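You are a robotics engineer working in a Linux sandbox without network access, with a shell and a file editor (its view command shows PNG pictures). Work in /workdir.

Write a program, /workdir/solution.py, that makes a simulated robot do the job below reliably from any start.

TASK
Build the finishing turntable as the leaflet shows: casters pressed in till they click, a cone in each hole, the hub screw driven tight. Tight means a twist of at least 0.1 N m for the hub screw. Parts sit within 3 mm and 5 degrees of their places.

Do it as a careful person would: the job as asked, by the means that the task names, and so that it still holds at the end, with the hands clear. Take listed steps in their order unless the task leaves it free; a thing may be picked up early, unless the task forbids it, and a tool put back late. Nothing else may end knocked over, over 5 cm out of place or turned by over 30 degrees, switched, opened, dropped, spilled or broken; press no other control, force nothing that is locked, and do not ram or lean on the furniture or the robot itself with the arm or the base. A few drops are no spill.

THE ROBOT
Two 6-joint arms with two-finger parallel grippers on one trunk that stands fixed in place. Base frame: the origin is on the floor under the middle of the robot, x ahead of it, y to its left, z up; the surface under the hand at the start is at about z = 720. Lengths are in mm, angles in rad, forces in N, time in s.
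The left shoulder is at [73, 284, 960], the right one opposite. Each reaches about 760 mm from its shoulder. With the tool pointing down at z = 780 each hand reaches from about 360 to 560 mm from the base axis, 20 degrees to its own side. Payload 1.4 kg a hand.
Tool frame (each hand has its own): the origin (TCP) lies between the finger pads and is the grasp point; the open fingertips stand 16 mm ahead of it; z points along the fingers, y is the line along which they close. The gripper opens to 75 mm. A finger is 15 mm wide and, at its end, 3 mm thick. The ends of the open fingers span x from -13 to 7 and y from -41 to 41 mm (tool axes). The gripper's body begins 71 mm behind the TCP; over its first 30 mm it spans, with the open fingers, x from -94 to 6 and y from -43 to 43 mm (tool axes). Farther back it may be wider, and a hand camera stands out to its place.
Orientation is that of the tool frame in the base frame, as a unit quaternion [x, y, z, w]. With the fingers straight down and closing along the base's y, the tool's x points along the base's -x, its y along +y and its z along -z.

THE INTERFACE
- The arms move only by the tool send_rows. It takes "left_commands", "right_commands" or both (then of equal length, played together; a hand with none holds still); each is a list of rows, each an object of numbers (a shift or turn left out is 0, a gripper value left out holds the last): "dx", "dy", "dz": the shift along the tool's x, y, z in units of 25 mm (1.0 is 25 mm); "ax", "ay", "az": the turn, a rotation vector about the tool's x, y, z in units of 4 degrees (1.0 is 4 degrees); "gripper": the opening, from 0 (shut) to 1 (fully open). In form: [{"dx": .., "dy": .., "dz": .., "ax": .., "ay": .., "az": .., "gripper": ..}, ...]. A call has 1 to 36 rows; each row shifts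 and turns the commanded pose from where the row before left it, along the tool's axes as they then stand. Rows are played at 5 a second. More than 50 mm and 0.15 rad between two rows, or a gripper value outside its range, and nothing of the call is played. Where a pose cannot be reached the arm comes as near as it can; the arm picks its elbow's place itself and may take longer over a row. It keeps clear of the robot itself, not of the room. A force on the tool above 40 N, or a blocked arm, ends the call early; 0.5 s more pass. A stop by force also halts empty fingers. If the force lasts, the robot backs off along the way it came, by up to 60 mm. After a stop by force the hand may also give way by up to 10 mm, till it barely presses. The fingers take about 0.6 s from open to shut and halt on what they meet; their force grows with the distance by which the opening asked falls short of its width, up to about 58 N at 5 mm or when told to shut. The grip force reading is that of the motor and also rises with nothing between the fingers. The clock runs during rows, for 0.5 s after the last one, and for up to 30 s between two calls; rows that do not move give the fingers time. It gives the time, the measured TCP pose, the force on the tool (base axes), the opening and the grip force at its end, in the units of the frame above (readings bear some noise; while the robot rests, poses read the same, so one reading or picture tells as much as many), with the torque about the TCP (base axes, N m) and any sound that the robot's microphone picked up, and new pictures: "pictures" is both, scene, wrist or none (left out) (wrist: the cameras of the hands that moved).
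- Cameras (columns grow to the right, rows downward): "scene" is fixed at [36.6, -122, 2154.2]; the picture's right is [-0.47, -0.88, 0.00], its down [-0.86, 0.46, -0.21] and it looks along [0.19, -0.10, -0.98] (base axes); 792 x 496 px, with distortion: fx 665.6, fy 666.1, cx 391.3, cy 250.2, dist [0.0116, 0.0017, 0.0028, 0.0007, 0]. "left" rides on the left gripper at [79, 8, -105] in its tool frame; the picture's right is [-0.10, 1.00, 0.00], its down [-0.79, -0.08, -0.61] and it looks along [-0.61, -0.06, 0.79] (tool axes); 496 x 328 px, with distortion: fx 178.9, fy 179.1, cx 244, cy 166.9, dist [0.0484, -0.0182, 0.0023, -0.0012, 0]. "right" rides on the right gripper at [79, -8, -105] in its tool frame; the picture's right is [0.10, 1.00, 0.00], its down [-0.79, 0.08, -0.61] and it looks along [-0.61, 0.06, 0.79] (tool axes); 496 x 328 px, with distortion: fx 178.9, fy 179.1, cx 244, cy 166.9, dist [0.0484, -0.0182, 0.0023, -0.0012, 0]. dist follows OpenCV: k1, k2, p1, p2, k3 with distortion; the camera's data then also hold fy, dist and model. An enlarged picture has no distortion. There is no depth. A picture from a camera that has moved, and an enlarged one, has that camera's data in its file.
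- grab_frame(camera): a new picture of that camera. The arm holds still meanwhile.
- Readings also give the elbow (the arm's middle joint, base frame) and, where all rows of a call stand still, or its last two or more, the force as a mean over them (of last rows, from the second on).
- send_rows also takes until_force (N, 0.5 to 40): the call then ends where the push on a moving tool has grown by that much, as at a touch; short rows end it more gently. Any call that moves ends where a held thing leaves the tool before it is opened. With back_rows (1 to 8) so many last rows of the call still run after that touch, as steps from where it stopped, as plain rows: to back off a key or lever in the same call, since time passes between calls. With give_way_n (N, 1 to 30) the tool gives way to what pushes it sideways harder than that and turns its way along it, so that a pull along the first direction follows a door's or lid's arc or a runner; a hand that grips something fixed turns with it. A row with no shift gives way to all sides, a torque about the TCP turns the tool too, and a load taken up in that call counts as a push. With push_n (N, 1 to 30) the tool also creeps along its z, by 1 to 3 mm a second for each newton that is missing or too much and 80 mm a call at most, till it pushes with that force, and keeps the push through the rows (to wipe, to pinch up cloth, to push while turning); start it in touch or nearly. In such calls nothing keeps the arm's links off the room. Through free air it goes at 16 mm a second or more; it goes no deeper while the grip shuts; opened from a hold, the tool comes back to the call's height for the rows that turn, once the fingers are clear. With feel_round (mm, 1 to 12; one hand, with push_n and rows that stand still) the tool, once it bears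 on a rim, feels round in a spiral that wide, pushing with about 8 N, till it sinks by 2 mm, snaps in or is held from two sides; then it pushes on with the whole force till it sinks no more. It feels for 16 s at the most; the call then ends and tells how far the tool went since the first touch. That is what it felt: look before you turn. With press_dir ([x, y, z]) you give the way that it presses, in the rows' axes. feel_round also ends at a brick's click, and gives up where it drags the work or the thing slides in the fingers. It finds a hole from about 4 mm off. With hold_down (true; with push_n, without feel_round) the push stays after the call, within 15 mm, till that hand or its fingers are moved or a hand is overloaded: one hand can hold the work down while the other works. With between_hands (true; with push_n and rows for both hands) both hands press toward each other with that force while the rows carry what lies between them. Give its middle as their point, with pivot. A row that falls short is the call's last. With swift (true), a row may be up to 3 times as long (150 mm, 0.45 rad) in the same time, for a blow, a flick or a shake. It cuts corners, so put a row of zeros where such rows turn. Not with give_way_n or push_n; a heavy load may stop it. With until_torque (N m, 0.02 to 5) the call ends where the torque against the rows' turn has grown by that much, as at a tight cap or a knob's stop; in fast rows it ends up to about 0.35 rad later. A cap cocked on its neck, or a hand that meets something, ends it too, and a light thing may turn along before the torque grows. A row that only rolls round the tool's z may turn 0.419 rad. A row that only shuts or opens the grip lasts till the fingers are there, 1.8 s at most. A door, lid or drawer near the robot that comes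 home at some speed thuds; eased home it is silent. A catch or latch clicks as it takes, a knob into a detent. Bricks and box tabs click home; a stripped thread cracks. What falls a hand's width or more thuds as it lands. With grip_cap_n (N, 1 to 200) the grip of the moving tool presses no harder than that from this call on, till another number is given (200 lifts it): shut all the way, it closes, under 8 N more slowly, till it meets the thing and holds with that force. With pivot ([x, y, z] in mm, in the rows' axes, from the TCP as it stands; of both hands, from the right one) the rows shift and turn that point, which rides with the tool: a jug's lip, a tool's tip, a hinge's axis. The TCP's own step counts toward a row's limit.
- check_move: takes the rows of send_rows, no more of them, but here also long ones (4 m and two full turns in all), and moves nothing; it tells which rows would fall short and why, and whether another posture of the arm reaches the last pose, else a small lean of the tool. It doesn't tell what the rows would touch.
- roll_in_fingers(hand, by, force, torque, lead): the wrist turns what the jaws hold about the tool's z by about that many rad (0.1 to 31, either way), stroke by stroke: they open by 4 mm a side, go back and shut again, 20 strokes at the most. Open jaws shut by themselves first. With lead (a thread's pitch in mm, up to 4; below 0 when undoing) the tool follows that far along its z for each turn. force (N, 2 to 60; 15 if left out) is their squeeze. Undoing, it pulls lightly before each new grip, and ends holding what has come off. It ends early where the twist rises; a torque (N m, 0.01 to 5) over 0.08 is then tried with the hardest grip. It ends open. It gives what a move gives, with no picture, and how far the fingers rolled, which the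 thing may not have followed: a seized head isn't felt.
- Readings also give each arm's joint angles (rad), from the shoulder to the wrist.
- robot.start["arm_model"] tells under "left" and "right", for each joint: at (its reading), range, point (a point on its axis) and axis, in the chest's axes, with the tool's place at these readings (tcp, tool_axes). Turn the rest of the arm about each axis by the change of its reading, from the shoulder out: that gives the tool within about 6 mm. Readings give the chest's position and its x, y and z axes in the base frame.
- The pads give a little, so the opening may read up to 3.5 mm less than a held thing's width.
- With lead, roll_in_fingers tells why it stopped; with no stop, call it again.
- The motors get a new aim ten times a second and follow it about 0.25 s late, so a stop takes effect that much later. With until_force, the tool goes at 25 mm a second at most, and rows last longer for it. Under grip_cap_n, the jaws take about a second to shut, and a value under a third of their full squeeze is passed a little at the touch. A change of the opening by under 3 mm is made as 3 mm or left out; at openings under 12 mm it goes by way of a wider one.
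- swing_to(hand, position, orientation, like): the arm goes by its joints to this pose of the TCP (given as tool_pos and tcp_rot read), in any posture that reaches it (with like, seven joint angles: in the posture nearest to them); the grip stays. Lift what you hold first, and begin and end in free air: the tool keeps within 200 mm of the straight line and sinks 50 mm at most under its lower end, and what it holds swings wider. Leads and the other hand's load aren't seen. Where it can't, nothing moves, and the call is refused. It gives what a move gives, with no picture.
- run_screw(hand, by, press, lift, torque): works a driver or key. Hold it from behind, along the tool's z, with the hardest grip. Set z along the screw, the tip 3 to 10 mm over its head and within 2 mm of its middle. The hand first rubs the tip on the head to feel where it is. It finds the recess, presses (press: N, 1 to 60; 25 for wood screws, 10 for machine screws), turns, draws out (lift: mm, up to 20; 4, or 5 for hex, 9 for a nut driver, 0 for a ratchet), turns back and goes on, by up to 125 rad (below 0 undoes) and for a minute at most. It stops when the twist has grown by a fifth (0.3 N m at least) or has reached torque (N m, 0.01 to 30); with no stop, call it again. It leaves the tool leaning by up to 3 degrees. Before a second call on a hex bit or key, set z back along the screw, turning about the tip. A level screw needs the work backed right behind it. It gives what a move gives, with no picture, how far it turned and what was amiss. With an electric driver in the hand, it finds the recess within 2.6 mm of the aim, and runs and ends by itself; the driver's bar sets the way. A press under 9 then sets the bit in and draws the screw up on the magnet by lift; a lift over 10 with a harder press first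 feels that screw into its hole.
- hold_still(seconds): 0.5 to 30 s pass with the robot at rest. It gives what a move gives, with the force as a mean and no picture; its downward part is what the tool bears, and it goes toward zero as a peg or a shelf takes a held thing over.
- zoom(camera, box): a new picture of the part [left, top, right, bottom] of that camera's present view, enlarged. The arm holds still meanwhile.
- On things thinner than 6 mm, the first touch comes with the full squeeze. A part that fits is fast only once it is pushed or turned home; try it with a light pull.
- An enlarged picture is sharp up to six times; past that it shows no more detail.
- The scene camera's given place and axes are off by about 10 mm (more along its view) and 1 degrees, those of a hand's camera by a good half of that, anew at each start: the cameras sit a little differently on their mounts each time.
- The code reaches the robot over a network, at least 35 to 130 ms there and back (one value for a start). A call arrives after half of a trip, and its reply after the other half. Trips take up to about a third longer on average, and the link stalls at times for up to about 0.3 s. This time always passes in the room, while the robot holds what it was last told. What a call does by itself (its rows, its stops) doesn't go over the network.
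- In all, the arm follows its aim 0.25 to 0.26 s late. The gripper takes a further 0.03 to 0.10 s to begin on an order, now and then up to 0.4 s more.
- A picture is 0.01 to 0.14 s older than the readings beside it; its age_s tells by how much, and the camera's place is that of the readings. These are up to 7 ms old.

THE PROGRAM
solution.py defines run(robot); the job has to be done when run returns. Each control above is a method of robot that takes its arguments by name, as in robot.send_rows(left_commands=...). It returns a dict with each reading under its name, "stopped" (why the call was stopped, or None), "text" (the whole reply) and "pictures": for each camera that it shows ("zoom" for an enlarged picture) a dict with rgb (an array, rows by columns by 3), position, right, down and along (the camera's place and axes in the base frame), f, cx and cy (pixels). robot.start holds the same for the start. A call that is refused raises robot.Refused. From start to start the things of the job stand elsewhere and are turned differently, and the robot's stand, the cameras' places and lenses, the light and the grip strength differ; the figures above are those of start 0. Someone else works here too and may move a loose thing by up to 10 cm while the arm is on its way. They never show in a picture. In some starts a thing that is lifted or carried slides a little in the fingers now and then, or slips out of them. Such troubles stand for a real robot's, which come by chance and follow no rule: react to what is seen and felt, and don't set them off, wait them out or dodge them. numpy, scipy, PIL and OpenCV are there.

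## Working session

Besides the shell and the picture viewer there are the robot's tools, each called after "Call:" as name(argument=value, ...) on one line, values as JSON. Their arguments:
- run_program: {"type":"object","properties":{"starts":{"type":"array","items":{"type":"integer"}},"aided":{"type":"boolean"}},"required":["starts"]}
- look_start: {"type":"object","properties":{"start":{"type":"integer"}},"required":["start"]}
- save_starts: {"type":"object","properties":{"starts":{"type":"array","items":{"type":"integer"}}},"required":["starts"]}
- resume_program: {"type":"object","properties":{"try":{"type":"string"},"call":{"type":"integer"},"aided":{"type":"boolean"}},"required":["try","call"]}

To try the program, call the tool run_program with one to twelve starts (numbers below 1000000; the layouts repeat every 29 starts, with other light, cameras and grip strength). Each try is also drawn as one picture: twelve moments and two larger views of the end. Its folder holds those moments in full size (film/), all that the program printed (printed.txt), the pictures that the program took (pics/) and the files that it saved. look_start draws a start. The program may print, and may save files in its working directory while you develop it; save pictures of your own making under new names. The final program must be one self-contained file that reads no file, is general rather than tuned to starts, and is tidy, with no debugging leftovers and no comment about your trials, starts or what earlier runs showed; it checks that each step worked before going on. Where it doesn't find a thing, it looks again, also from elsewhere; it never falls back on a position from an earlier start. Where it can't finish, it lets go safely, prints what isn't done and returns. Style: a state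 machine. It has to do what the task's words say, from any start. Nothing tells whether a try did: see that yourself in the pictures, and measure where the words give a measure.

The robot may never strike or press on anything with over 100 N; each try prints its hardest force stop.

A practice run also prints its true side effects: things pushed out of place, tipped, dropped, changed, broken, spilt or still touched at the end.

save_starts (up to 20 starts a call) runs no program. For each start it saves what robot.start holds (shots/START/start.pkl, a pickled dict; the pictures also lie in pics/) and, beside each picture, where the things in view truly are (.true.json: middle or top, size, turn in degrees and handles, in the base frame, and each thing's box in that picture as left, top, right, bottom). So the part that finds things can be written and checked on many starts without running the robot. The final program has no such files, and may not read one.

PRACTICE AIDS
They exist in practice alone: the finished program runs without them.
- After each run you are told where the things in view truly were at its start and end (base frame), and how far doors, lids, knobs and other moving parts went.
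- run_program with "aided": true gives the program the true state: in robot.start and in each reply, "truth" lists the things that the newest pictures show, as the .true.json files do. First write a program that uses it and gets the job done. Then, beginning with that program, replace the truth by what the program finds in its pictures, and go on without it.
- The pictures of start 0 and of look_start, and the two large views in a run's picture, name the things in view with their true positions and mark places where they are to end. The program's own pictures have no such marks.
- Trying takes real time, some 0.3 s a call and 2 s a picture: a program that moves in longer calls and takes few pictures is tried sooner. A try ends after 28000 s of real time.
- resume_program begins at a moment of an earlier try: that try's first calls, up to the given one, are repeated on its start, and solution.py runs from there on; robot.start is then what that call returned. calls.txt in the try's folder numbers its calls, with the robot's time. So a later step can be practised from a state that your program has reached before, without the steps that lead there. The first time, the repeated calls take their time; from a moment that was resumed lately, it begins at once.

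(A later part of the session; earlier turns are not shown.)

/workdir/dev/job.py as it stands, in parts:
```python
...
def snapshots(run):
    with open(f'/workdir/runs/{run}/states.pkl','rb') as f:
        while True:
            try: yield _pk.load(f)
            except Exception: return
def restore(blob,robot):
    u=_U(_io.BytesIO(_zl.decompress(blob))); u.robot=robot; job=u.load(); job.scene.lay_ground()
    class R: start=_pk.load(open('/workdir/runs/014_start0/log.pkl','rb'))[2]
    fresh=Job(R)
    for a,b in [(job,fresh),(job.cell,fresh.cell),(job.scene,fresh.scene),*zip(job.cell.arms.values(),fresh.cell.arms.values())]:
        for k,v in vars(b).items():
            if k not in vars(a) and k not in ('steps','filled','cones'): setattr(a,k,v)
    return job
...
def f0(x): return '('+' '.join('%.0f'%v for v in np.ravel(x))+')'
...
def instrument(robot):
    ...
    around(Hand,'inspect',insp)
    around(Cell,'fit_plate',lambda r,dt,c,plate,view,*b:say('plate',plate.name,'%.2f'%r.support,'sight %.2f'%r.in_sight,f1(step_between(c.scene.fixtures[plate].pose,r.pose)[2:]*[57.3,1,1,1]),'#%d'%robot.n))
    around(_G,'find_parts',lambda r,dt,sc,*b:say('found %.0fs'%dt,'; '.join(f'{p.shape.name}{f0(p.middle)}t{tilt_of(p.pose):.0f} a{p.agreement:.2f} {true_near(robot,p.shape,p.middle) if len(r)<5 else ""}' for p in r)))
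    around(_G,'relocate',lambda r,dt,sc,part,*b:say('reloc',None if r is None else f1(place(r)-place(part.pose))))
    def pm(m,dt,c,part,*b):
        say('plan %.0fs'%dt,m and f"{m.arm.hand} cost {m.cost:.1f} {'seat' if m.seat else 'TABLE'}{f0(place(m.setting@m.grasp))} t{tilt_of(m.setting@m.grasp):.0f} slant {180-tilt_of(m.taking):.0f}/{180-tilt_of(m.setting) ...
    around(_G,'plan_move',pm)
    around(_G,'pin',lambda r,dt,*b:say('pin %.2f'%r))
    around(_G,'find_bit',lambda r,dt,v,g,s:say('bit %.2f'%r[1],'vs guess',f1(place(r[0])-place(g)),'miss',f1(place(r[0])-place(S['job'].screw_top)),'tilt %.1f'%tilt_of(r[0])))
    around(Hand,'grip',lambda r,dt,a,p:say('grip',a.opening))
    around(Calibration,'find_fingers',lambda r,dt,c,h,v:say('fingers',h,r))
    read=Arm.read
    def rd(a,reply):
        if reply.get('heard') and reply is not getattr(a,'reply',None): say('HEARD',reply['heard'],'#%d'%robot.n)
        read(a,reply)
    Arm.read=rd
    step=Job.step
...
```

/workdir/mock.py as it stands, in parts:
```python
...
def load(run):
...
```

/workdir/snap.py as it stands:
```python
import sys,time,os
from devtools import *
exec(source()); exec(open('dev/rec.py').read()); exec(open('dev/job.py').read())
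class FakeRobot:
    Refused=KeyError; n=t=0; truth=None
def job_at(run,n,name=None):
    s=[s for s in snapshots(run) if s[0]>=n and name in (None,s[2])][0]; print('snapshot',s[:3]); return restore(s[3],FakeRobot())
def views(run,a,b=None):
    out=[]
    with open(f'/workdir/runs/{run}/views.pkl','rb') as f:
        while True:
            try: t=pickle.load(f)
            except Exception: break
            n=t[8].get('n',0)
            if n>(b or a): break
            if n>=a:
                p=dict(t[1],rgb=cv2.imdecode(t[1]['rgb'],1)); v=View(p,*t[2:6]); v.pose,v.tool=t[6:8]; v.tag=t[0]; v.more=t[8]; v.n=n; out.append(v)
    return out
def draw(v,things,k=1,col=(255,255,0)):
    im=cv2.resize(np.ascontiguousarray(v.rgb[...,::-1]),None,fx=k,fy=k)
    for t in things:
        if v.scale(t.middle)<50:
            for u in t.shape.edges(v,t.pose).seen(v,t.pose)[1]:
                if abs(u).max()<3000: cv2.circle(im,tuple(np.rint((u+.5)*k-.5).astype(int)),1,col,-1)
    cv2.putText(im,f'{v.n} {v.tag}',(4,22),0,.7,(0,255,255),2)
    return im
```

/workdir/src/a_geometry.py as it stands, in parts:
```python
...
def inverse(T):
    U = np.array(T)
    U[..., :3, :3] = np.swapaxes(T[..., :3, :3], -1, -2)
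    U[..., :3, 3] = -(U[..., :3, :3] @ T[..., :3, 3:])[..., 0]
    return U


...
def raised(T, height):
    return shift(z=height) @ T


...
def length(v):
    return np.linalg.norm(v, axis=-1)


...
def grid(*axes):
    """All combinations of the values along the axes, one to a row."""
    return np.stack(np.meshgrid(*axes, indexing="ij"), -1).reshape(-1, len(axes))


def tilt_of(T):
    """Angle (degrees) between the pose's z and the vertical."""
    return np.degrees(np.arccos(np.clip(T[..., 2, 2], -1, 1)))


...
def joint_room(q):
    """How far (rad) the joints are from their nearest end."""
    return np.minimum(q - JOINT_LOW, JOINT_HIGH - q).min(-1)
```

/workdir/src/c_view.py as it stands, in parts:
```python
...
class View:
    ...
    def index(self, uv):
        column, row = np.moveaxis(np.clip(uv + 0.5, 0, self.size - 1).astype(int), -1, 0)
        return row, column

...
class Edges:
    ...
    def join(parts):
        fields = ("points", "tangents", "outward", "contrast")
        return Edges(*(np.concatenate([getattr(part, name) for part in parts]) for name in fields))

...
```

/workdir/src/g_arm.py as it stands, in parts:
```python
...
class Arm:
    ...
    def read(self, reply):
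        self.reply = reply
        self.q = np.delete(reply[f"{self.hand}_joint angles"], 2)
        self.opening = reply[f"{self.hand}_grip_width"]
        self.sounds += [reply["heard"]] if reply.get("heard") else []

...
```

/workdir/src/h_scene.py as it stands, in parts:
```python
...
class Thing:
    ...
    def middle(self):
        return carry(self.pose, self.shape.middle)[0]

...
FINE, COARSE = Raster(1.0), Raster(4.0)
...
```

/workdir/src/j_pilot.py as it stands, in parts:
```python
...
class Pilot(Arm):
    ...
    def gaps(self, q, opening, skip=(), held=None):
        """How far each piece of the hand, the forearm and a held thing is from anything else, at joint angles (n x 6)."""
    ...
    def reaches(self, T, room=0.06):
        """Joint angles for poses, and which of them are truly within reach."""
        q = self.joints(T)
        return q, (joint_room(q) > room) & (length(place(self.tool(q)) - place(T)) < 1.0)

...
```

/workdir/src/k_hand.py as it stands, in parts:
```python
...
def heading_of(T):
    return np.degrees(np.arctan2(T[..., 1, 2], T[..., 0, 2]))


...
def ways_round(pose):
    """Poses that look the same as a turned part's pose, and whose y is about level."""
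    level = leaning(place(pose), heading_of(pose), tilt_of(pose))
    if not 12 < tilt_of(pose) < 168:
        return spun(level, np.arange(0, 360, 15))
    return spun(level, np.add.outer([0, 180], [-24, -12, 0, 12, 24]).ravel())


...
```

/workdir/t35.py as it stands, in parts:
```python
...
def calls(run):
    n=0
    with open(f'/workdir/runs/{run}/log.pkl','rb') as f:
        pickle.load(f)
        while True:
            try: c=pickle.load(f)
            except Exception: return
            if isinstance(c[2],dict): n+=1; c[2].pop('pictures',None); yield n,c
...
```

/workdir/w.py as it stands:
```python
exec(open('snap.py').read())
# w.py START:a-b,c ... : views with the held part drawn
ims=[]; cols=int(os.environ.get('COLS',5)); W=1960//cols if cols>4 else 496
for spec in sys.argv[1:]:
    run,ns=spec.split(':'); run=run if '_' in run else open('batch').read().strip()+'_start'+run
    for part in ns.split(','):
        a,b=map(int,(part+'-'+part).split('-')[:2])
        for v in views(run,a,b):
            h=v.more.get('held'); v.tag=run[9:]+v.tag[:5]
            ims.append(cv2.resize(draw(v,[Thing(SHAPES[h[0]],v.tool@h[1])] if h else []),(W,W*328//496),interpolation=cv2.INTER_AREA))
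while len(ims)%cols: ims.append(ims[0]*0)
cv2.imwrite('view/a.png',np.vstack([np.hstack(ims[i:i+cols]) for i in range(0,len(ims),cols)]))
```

View /workdir/view/a.png

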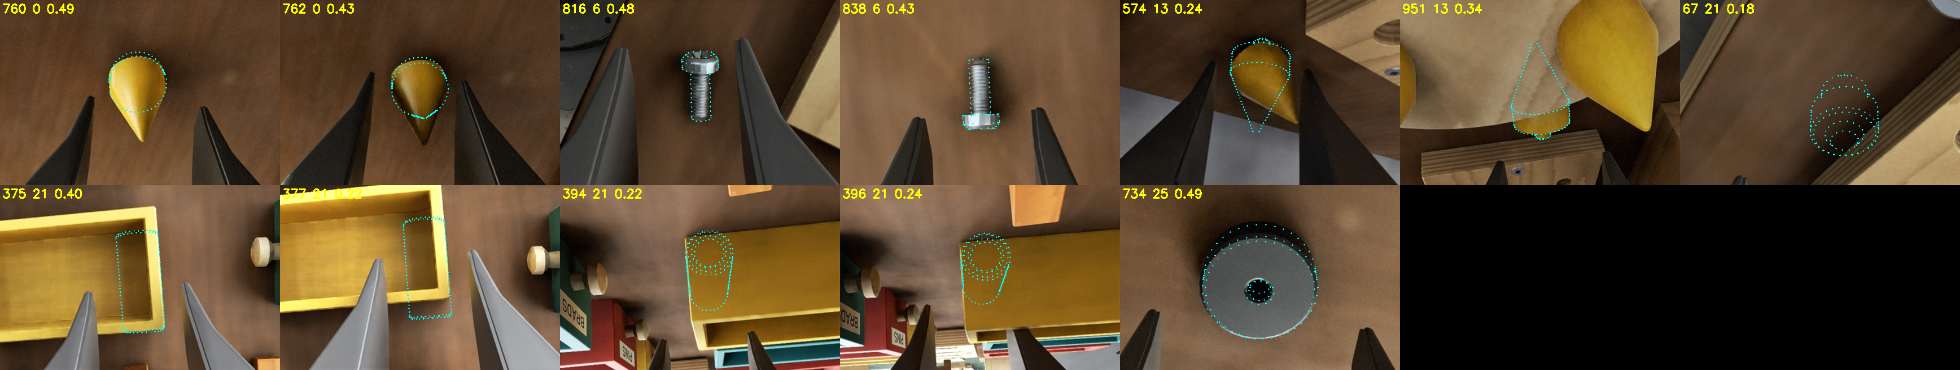

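```bash
cd /workdir && grep -n "no hand" runs/030*/out.txt | cut -c1-110 | head; cat > t44.py <<'E'
exec(open('snap.py').read())
import glob,json
# which parts of which layouts can be taken (nominal calibration, true places)
job=job_at('030_start19',0,'EXAMINE')
for s in snapshots('030_start19'):
    if s[2]=='EXAMINE':
        j=restore(s[3],FakeRobot())
        if j.part.middle[0]>690: job=j; print(s[:3]); break
part=job.part; print(part.middle,tilt_of(part.pose),heading_of(part.pose),[ (t.shape.name,f0(t.middle)) for t in [*job.scene.loose,*job.scene.fixtures.values()] if length(t.middle-part.middle)<160])
arm=job.cell.arms['right']; job.cell.make_way
grasps,pad=arm.grasps(part.shape); poses=ways_round(part.pose); T=(poses@inverse(grasps)[:,None]).reshape(-1,4,4)
ok=(T[:,2,2]<-0.3)&(abs(T[:,2,1])<0.5); T=T[ok]
q,fine=arm.reaches(T,0.0); T,q=T[fine],q[fine]
g=arm.gaps(q,29,[part,*job.scene.arms.values()]); sl=180-tilt_of(T); lift=arm.reaches(raised(T,30),0.03)[1]
print(len(T),'clutter',job.scene.clutter[COARSE.index(part.middle+grid([-120,-80,-40,0,40],[-40,0,40],[0]))].reshape(5,3).round().tolist())
for k in np.argsort(-g.min(1))[:10]: print('slant %.0f gap %.1f #%d J3 %.2f room %.2f lift %d x %.1f'%(sl[k],g[k].min(),g[k].argmin(),q[k,2],joint_room(q[k]),lift[k],T[k,2,0]))
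E
python t44.py; ls shots | wc -l; python - <<'E'
import json,glob,numpy as np
for s in range(29):
    seen={}
    for f in glob.glob(f'/workdir/shots/{s}/pics/*scene*.true.json'):
        d=json.load(open(f)); d=d if isinstance(d,list) else d.get('things',d)
        for t in d:
            if t['name'] in('painting cone','ball caster','bronze sleeve','hub washer','hub screw','turntable platter'):
                c=np.array(t.get('centre',t.get('middle'))); r=min(np.hypot(c[0]-60,c[1]-y) for y in(300,-300))
                if r>610: seen.setdefault(t['name'][-6:],[]).append((int(r),int(c[2]),t.get('tilt')))
    if seen: print(s,seen)
E
```

```text
runs/030_start19/out.txt:170:EXAMINE: no hand can move the caster at [ 711. -563.  733.]
runs/030_start19/out.txt:176:EXAMINE: no hand can move the caster at [ 711. -562.  732.]
runs/030_start19/out.txt:182:EXAMINE: no hand can move the caster at [ 712. -561.  733.]
runs/030_start19/out.txt:188:EXAMINE: no hand can move the caster at [ 712. -561.  733.]
runs/030_start19/out.txt:194:EXAMINE: no hand can move the caster at [ 710. -561.  732.]
runs/030_start19/out.txt:200:EXAMINE: no hand can move the caster at [ 712. -563.  733.]
snapshot (64, 93.5, 'EXAMINE')
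(346, 516.1, 'EXAMINE')
[ 712.88 -562.2   732.7 ] 0.072638739622817 169.0556504383173 [('cone', '(698 -463 744)'), ('caster', '(713 -562 733)')]
58 clutter [[720.0, 720.0, 720.0], [720.0, 720.0, 720.0], [720.0, 720.0, 720.0], [720.0, 720.0, 720.0], [720.0, 720.0, 720.0]]
slant 55 gap -9.8 #114 J3 0.55 room 0.05 lift 1 x -0.8
slant 55 gap -12.2 #114 J3 0.58 room 0.08 lift 1 x -0.8
slant 55 gap -13.3 #114 J3 0.55 room 0.05 lift 1 x -0.8
slant 55 gap -14.2 #114 J3 0.61 room 0.11 lift 1 x -0.8
slant 60 gap -23.1 #114 J3 0.70 room 0.20 lift 1 x -0.9
slant 60 gap -23.1 #114 J3 0.79 room 0.29 lift 1 x -0.9
slant 60 gap -25.6 #114 J3 0.71 room 0.21 lift 1 x -0.9
slant 60 gap -25.6 #114 J3 0.52 room 0.02 lift 1 x -0.9
slant 60 gap -25.6 #114 J3 0.81 room 0.31 lift 1 x -0.9
slant 60 gap -26.5 #114 J3 0.69 room 0.19 lift 1 x -0.9
29
2 {'g cone': [(618, 743, 0)], 'caster': [(623, 732, 0)]}
4 {'g cone': [(631, 743, 0)]}
7 {'g cone': [(646, 743, 0), (618, 743, 0)]}
10 {'g cone': [(621, 743, 0)], 'caster': [(637, 732, 0)]}
12 {'caster': [(625, 732, 0)]}
14 {'caster': [(627, 732, 0)]}
17 {'g cone': [(654, 743, 0), (665, 743, 0)]}
18 {'caster': [(624, 732, 0)]}
19 {'g cone': [(651, 743, 0)], 'caster': [(623, 732, 0)]}
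21 {'g cone': [(624, 743, 0)], 'caster': [(614, 732, 0)]}
22 {'caster': [(626, 732, 0), (624, 732, 0)]}
25 {'g cone': [(654, 743, 0)]}
26 {'caster': [(638, 732, 0)]}
27 {'caster': [(613, 732, 0)]}
```

```bash
cd /workdir && python - <<'E'
exec(open('snap.py').read())
from t35 import calls
import glob
# all jumps of things in the truth, with their radius from the nearest shoulder
rad=lambda c:min(np.hypot(c[0]-60,c[1]-y) for y in(300,-300))
seen=[]
for n,c in calls('030_start19'):
    for t in c[2].get('truth') or []:
        if t['name']=='ball caster' and rad(t['centre'])>600 and t['centre'] not in seen: seen.append(t['centre']); print(n,c[0],t['centre'],round(rad(t['centre'])))
st=pickle.load(open('shots/19/start.pkl','rb')); print([j['range'] for j in st['arm_model']['right']['joints']] if 'joints' in st['arm_model']['right'] else st['arm_model']['right'])
E
```

```text
1 swing_to [626.0, -561.0, 732.0] 623
334 send_rows [706.0, -560.0, 732.0] 696
{'at': [0.16266, 0.07645, 0.0, 1.78495, 1.27828, 1.55614, 0.15848], 'range': [[-2.58309, 3.01942], [-1.53589, 2.05949], [0.0, 0.0], [0.03491, 3.05433], [-1.53589, 1.53589], [0.03491, 3.10669], [-2.05949, 2.05949]], 'point': [[60.0, -300.0, -40.9], [79.7, -296.7, 0.0], [79.7, -296.7, 0.0], [99.6, -293.5, 263.2], [348.2, -252.7, 250.5], [387.3, -246.3, 176.6], [348.3, -252.2, 141.2]], 'axis': [[0.0, 0.0, 1.0], [-0.1619, 0.9868, 0.0], [0.0, 0.0, 0.0], [-0.1619, 0.9868, 0.0], [-0.1619, 0.9868, 0.0], [-0.9868, -0.1619, -0.0019], [-0.0005, 0.0148, -0.9999]], 'slides': [False, False, False, False, False, False, False], 'tcp': [304.3, -250.4, 10.3], 'tool_axes': [[-1.0, -0.0041, 0.0005], [-0.0041, 0.9999, 0.0148], [-0.0005, 0.0148, -0.9999]]}
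```

```bash
cd /workdir && python - <<'E'
import glob,re,collections,numpy as np
d=collections.defaultdict(list); low=[]
for f in sorted(glob.glob('runs/030*/out.txt')):
    for l in open(f):
        if l[0]=='#': st=l.split()
        elif l.startswith('    held'):
            s=float(l.split()[1]); d[st[4]].append(s)
            if s<0.55: low.append((f[14:-8],st[0],st[3][:3],st[4],s))
for k,v in d.items(): print(k,len(v),np.percentile(v,[2,10,50]).round(2))
print(' '.join('%s%s:%s:%s:%.2f'%x for x in low))
E
```

```text
caster 226 [0.57 0.62 0.7 ]
sleeve 31 [0.7  0.75 0.84]
platter 21 [0.7  0.73 0.79]
cone 185 [0.19 0.23 0.67]
washer 42 [0.44 0.59 0.82]
screw 14 [0.5  0.53 0.63]
0#770:CAR:cone:0.33 0#774:INS:cone:0.36 0#774:INS:cone:0.54 0#774:INS:cone:0.49 0#774:INS:cone:0.54 0#836:CAR:cone:0.54 0#839:INS:cone:0.51 0#839:INS:cone:0.53 0#839:INS:cone:0.51 0#839:INS:cone:0.52 0#839:INS:cone:0.52 0#903:CAR:cone:0.53 0#906:INS:cone:0.54 0#906:INS:cone:0.51 0#906:INS:cone:0.51 0#906:INS:cone:0.52 0#906:INS:cone:0.48 0#906:INS:cone:0.48 0#970:CAR:cone:0.48 0#1005:CAR:cone:0.52 0#1084:INS:cone:0.42 0#1084:INS:cone:0.48 0#1149:CAR:cone:0.42 11#271:INS:caster:0.53 11#821:INS:washer:0.51 13#579:CAR:cone:0.19 13#583:INS:cone:0.23 13#583:INS:cone:0.23 13#583:INS:cone:0.24 13#583:INS:cone:0.23 13#583:INS:cone:0.22 13#583:INS:cone:0.21 13#583:INS:cone:0.21 13#654:CAR:cone:0.30 13#658:INS:cone:0.21 13#658:INS:cone:0.20 13#658:INS:cone:0.21 13#658:INS:cone:0.19 13#658:INS:cone:0.18 13#658:INS:cone:0.22 13#658:INS:cone:0.19 13#658:INS:cone:0.22 13#722:CAR:cone:0.20 13#726:INS:cone:0.24 13#726:INS:cone:0.19 13#726:INS:cone:0.24 13#726:INS:cone:0.21 13#726:INS:cone:0.23 13#726:INS:cone:0.23 13#795:CAR:cone:0.21 21#90:INS:caster:0.46 25#706:INS:washer:0.44 25#709:CAR:washer:0.44 6#824:CAR:screw:0.54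 6#848:CAR:screw:0.49 6#852:INS:screw:0.52 7#598:CAR:cone:0.54
```

```bash
cd /workdir && COLS=7 python w.py 0:771,840,907,971,1006,1150,1088-1092 13:580,586,655,796 21:90-94 25:706-710 | tail -1
```

```text
(no output)
```

View /workdir/view/a.png

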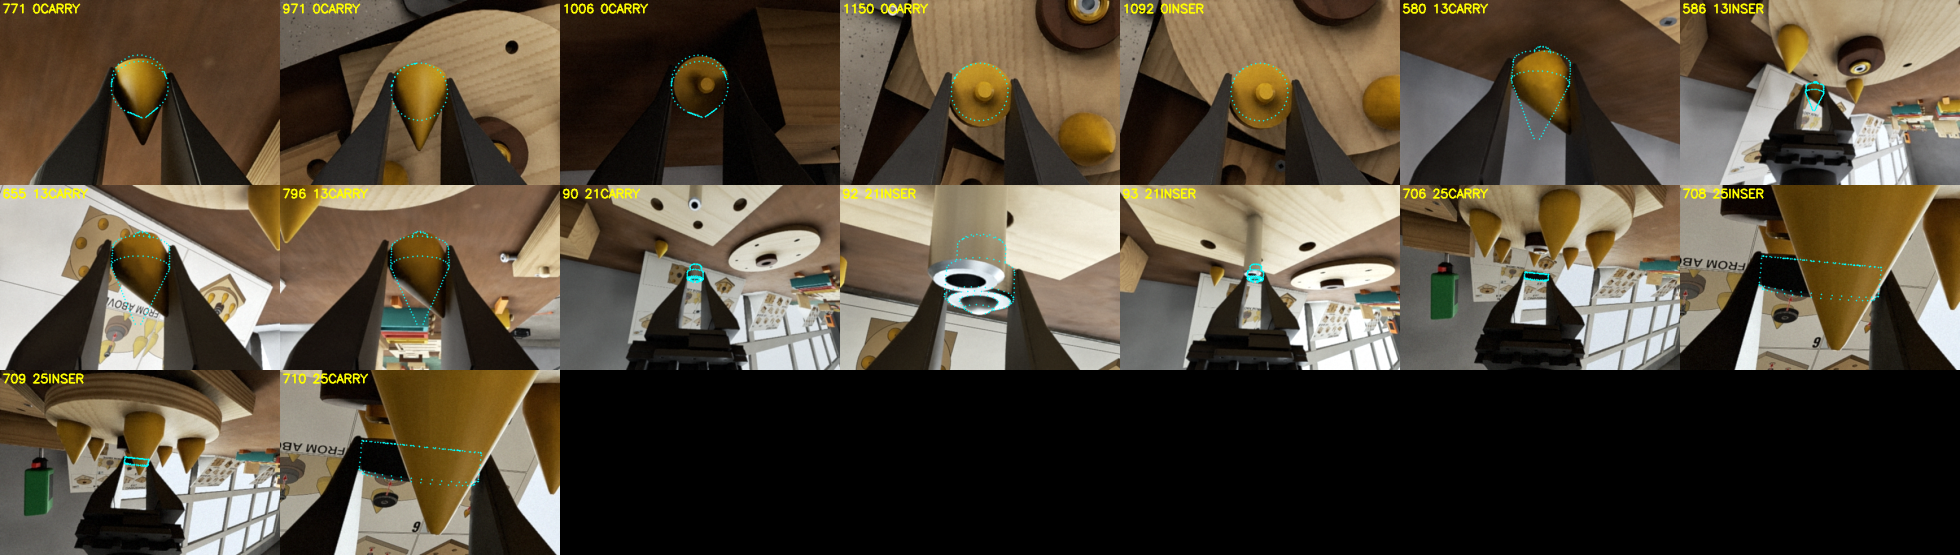

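```bash
cd /workdir && awk '/SEAT_BIT/{p=1} p' runs/030_start11/out.txt | grep -v "pin " | cut -c5-100 | sed 's/vs guess//' | head -60; sed -n '/^def pin/,$p' src/f_plates.py
```

```text
5 1728s cpu189 SEAT_BIT  0
plate platter 0.72 sight 1.00 (0.1 1.5 0.7 2.3) #1021
bit 0.52  (2.8 0.2 -1.3) miss (1.8 7.5 28.4) tilt 0.8
steer 4 (-2.0 0.4 -0.0) -> (-0.2 0.2 1.0) tilt 0.4 J3 1.24
bit 0.63  (-2.3 2.1 -0.2) miss (-0.9 2.5 6.5) tilt 1.2
steer 5 (1.9 -1.6 -0.5) -> (-0.1 -0.0 -0.8) tilt 1.4 J3 1.24
bit 0.44  (2.3 -0.2 1.3) miss (4.5 -0.2 8.7) tilt 1.8
steer 5 (-3.1 1.4 -2.7) -> (-1.1 0.1 -2.3) tilt 1.5 J3 1.24
bit 0.50  (0.3 0.0 -0.4) miss (3.3 1.3 9.2) tilt 2.0
steer 4 (-1.9 -0.0 -3.2) -> (0.2 -0.1 -3.6) tilt 1.8 J3 1.24
bit 0.56  (-1.1 0.2 1.0) miss (-0.6 0.8 9.5) tilt 1.5
steer 5 (2.0 0.5 -3.5) -> (-0.9 -0.9 -4.6) tilt 2.0 J3 1.24
bit 0.50  (0.5 -1.5 -0.4) miss (2.4 0.3 8.6) tilt 1.3
steer 3 (-1.1 0.9 -2.6) -> (0.1 -0.5 -3.7) tilt 1.4 J3 1.24
bit 0.48  (0.8 -0.3 -1.7) miss (2.6 1.8 7.8) tilt 1.7
steer 5 (-1.4 -0.7 -1.8) -> (1.5 0.5 -0.1) tilt 1.2 J3 1.24
bit 0.55  (-2.0 0.3 -0.6) miss (-2.3 1.0 6.2) tilt 0.5
steer 5 (3.2 -0.1 -0.2) -> (-1.9 -0.2 -2.4) tilt 1.1 J3 1.24
bit 0.59  (-0.8 2.1 0.0) miss (1.4 2.5 7.2) tilt 1.0
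steer 5 (-0.3 -1.5 -1.2) -> (-1.3 -1.3 -0.4) tilt 1.1 J3 1.24
bit 0.55  (0.9 -1.1 0.6) miss (2.4 1.0 6.6) tilt 1.3
steer 5 (-1.3 -0.1 -0.6) -> (-0.7 0.7 -0.1) tilt 1.1 J3 1.24
bit 0.59  (-2.7 1.0 -1.3) miss (1.0 0.0 5.7) tilt 0.6
bit 0.40  (2.5 -0.7 2.7) miss (0.3 -1.2 1.0) tilt 0.7
steer 5 (1.2 -0.2 1.4) -> (0.1 -0.3 0.3) tilt 0.8 J3 1.24
bit 0.54  (-0.2 0.4 0.2) miss (0.1 0.9 5.5) tilt 0.6
bit 0.54  (-1.4 -0.3 -0.2) miss (-1.3 -0.2 -1.7) tilt 0.2
steer 1 (-1.1 1.5 0.9) -> (0.1 0.1 1.0) tilt 0.5 J3 1.24
bit 0.59  (0.0 0.8 -1.2) miss (-0.5 1.9 3.5) tilt 0.9
steer 5 (1.1 -1.4 2.5) -> (-0.1 -0.1 2.5) tilt 1.1 J3 1.24
bit 0.55  (0.8 0.1 0.9) miss (2.0 0.4 5.5) tilt 0.9
steer 5 (-1.1 0.4 0.5) -> (0.1 0.0 -0.3) tilt 0.9 J3 1.24
bit 0.56  (0.5 -0.5 -0.8) miss (1.6 0.6 6.2) tilt 1.0
bit 0.58  (0.5 -1.5 1.0) miss (-0.6 -0.2 -2.0) tilt 0.2
1 2047s cpu208 DRIVE  0
PED age 54
t 2047 calls 1161 cpu 208 mem 280
wall 54 min
painting cone (509 172 782)t0 (461 61 782)t0 (582 75 782)t0 (453 130 782)t0 (526 33 782)t0 (574 
ball caster (548 158 743)t0 (484 157 743)t0 (581 103 743)t0 (550 47 743)t0 (487 46 743)t0 (453 1
bronze sleeve (518 102 764)t0
hub washer (518 102 788)t0
hub screw 
turntable platter (518 103 769)t0
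turntable base (517 102 753)t0
[]
def pin(view, shape, pose, others):
    """Shift a view's camera so that it shows a shape at its pose; other things help to find it."""
    across = np.arange(-7, 7.1, 0.7)
    moves = shift(*(grid(across, across, [0]) @ view.pose[:3, :3].T).T)
    scores = sum(edge_score(thing.edges(view, T), moves @ T, view, 0.8) for thing, T in [(shape, pose), *others])
    view.pose = inverse(moves[scores.argmax()]) @ view.pose
    fit = fit_pose(shape, pose, [view], spread_matrix(1, (2, 2, 0.3), view.pose[:3, :3]), (2.0, 1.2, 0.8, 0.6))
    view.pose = shift(*(carry(pose, shape.middle) - carry(fit.pose, shape.middle))[0]) @ view.pose
    return fit.support


def find_bit(views, guess, span):
    """The pose of the driver's bit, up to a span (mm) off the guess, and how well the views bear it out."""
    lines = []
    for view in views:
        sight = unit((place(guess) - view.eye) * [1, 1, 0])
        poses = np.array([nudged(guess, np.r_[sight * np.radians(lean), np.cross([0, 0, offset], sight)])
                          for offset, lean in grid(np.arange(-span, span, 0.4), np.arange(-4, 4.1, 0.4))])
        start = poses[edge_score(SHAFT.edges(view, guess), poses, view, 0.6).argmax()]
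        lines.append(fit_pose(SHAFT, start, [view], spread_matrix(1, (3, 3, 0.1)), (1.5, 1, 0.6)))
    information = spread_matrix(4, (10, 10, 0.01)) + sum(line.information for line in lines)
    pose = nudged(guess, np.linalg.solve(information, sum(line.information @ step_between(guess, line.pose) for line in lines)))
    poses = pose @ shift(z=np.arange(-span, span, 0.4))
    pose = poses[sum(edge_score(BIT.edges(view, pose), poses, view, 0.8) for view in views).argmax()]
    pose = fit_pose(BIT, pose, views, spread_matrix(0.01, (0.01, 0.01, 2)), (1.5, 1, 0.6)).pose
    return pose, min(line.support for line in lines)
```

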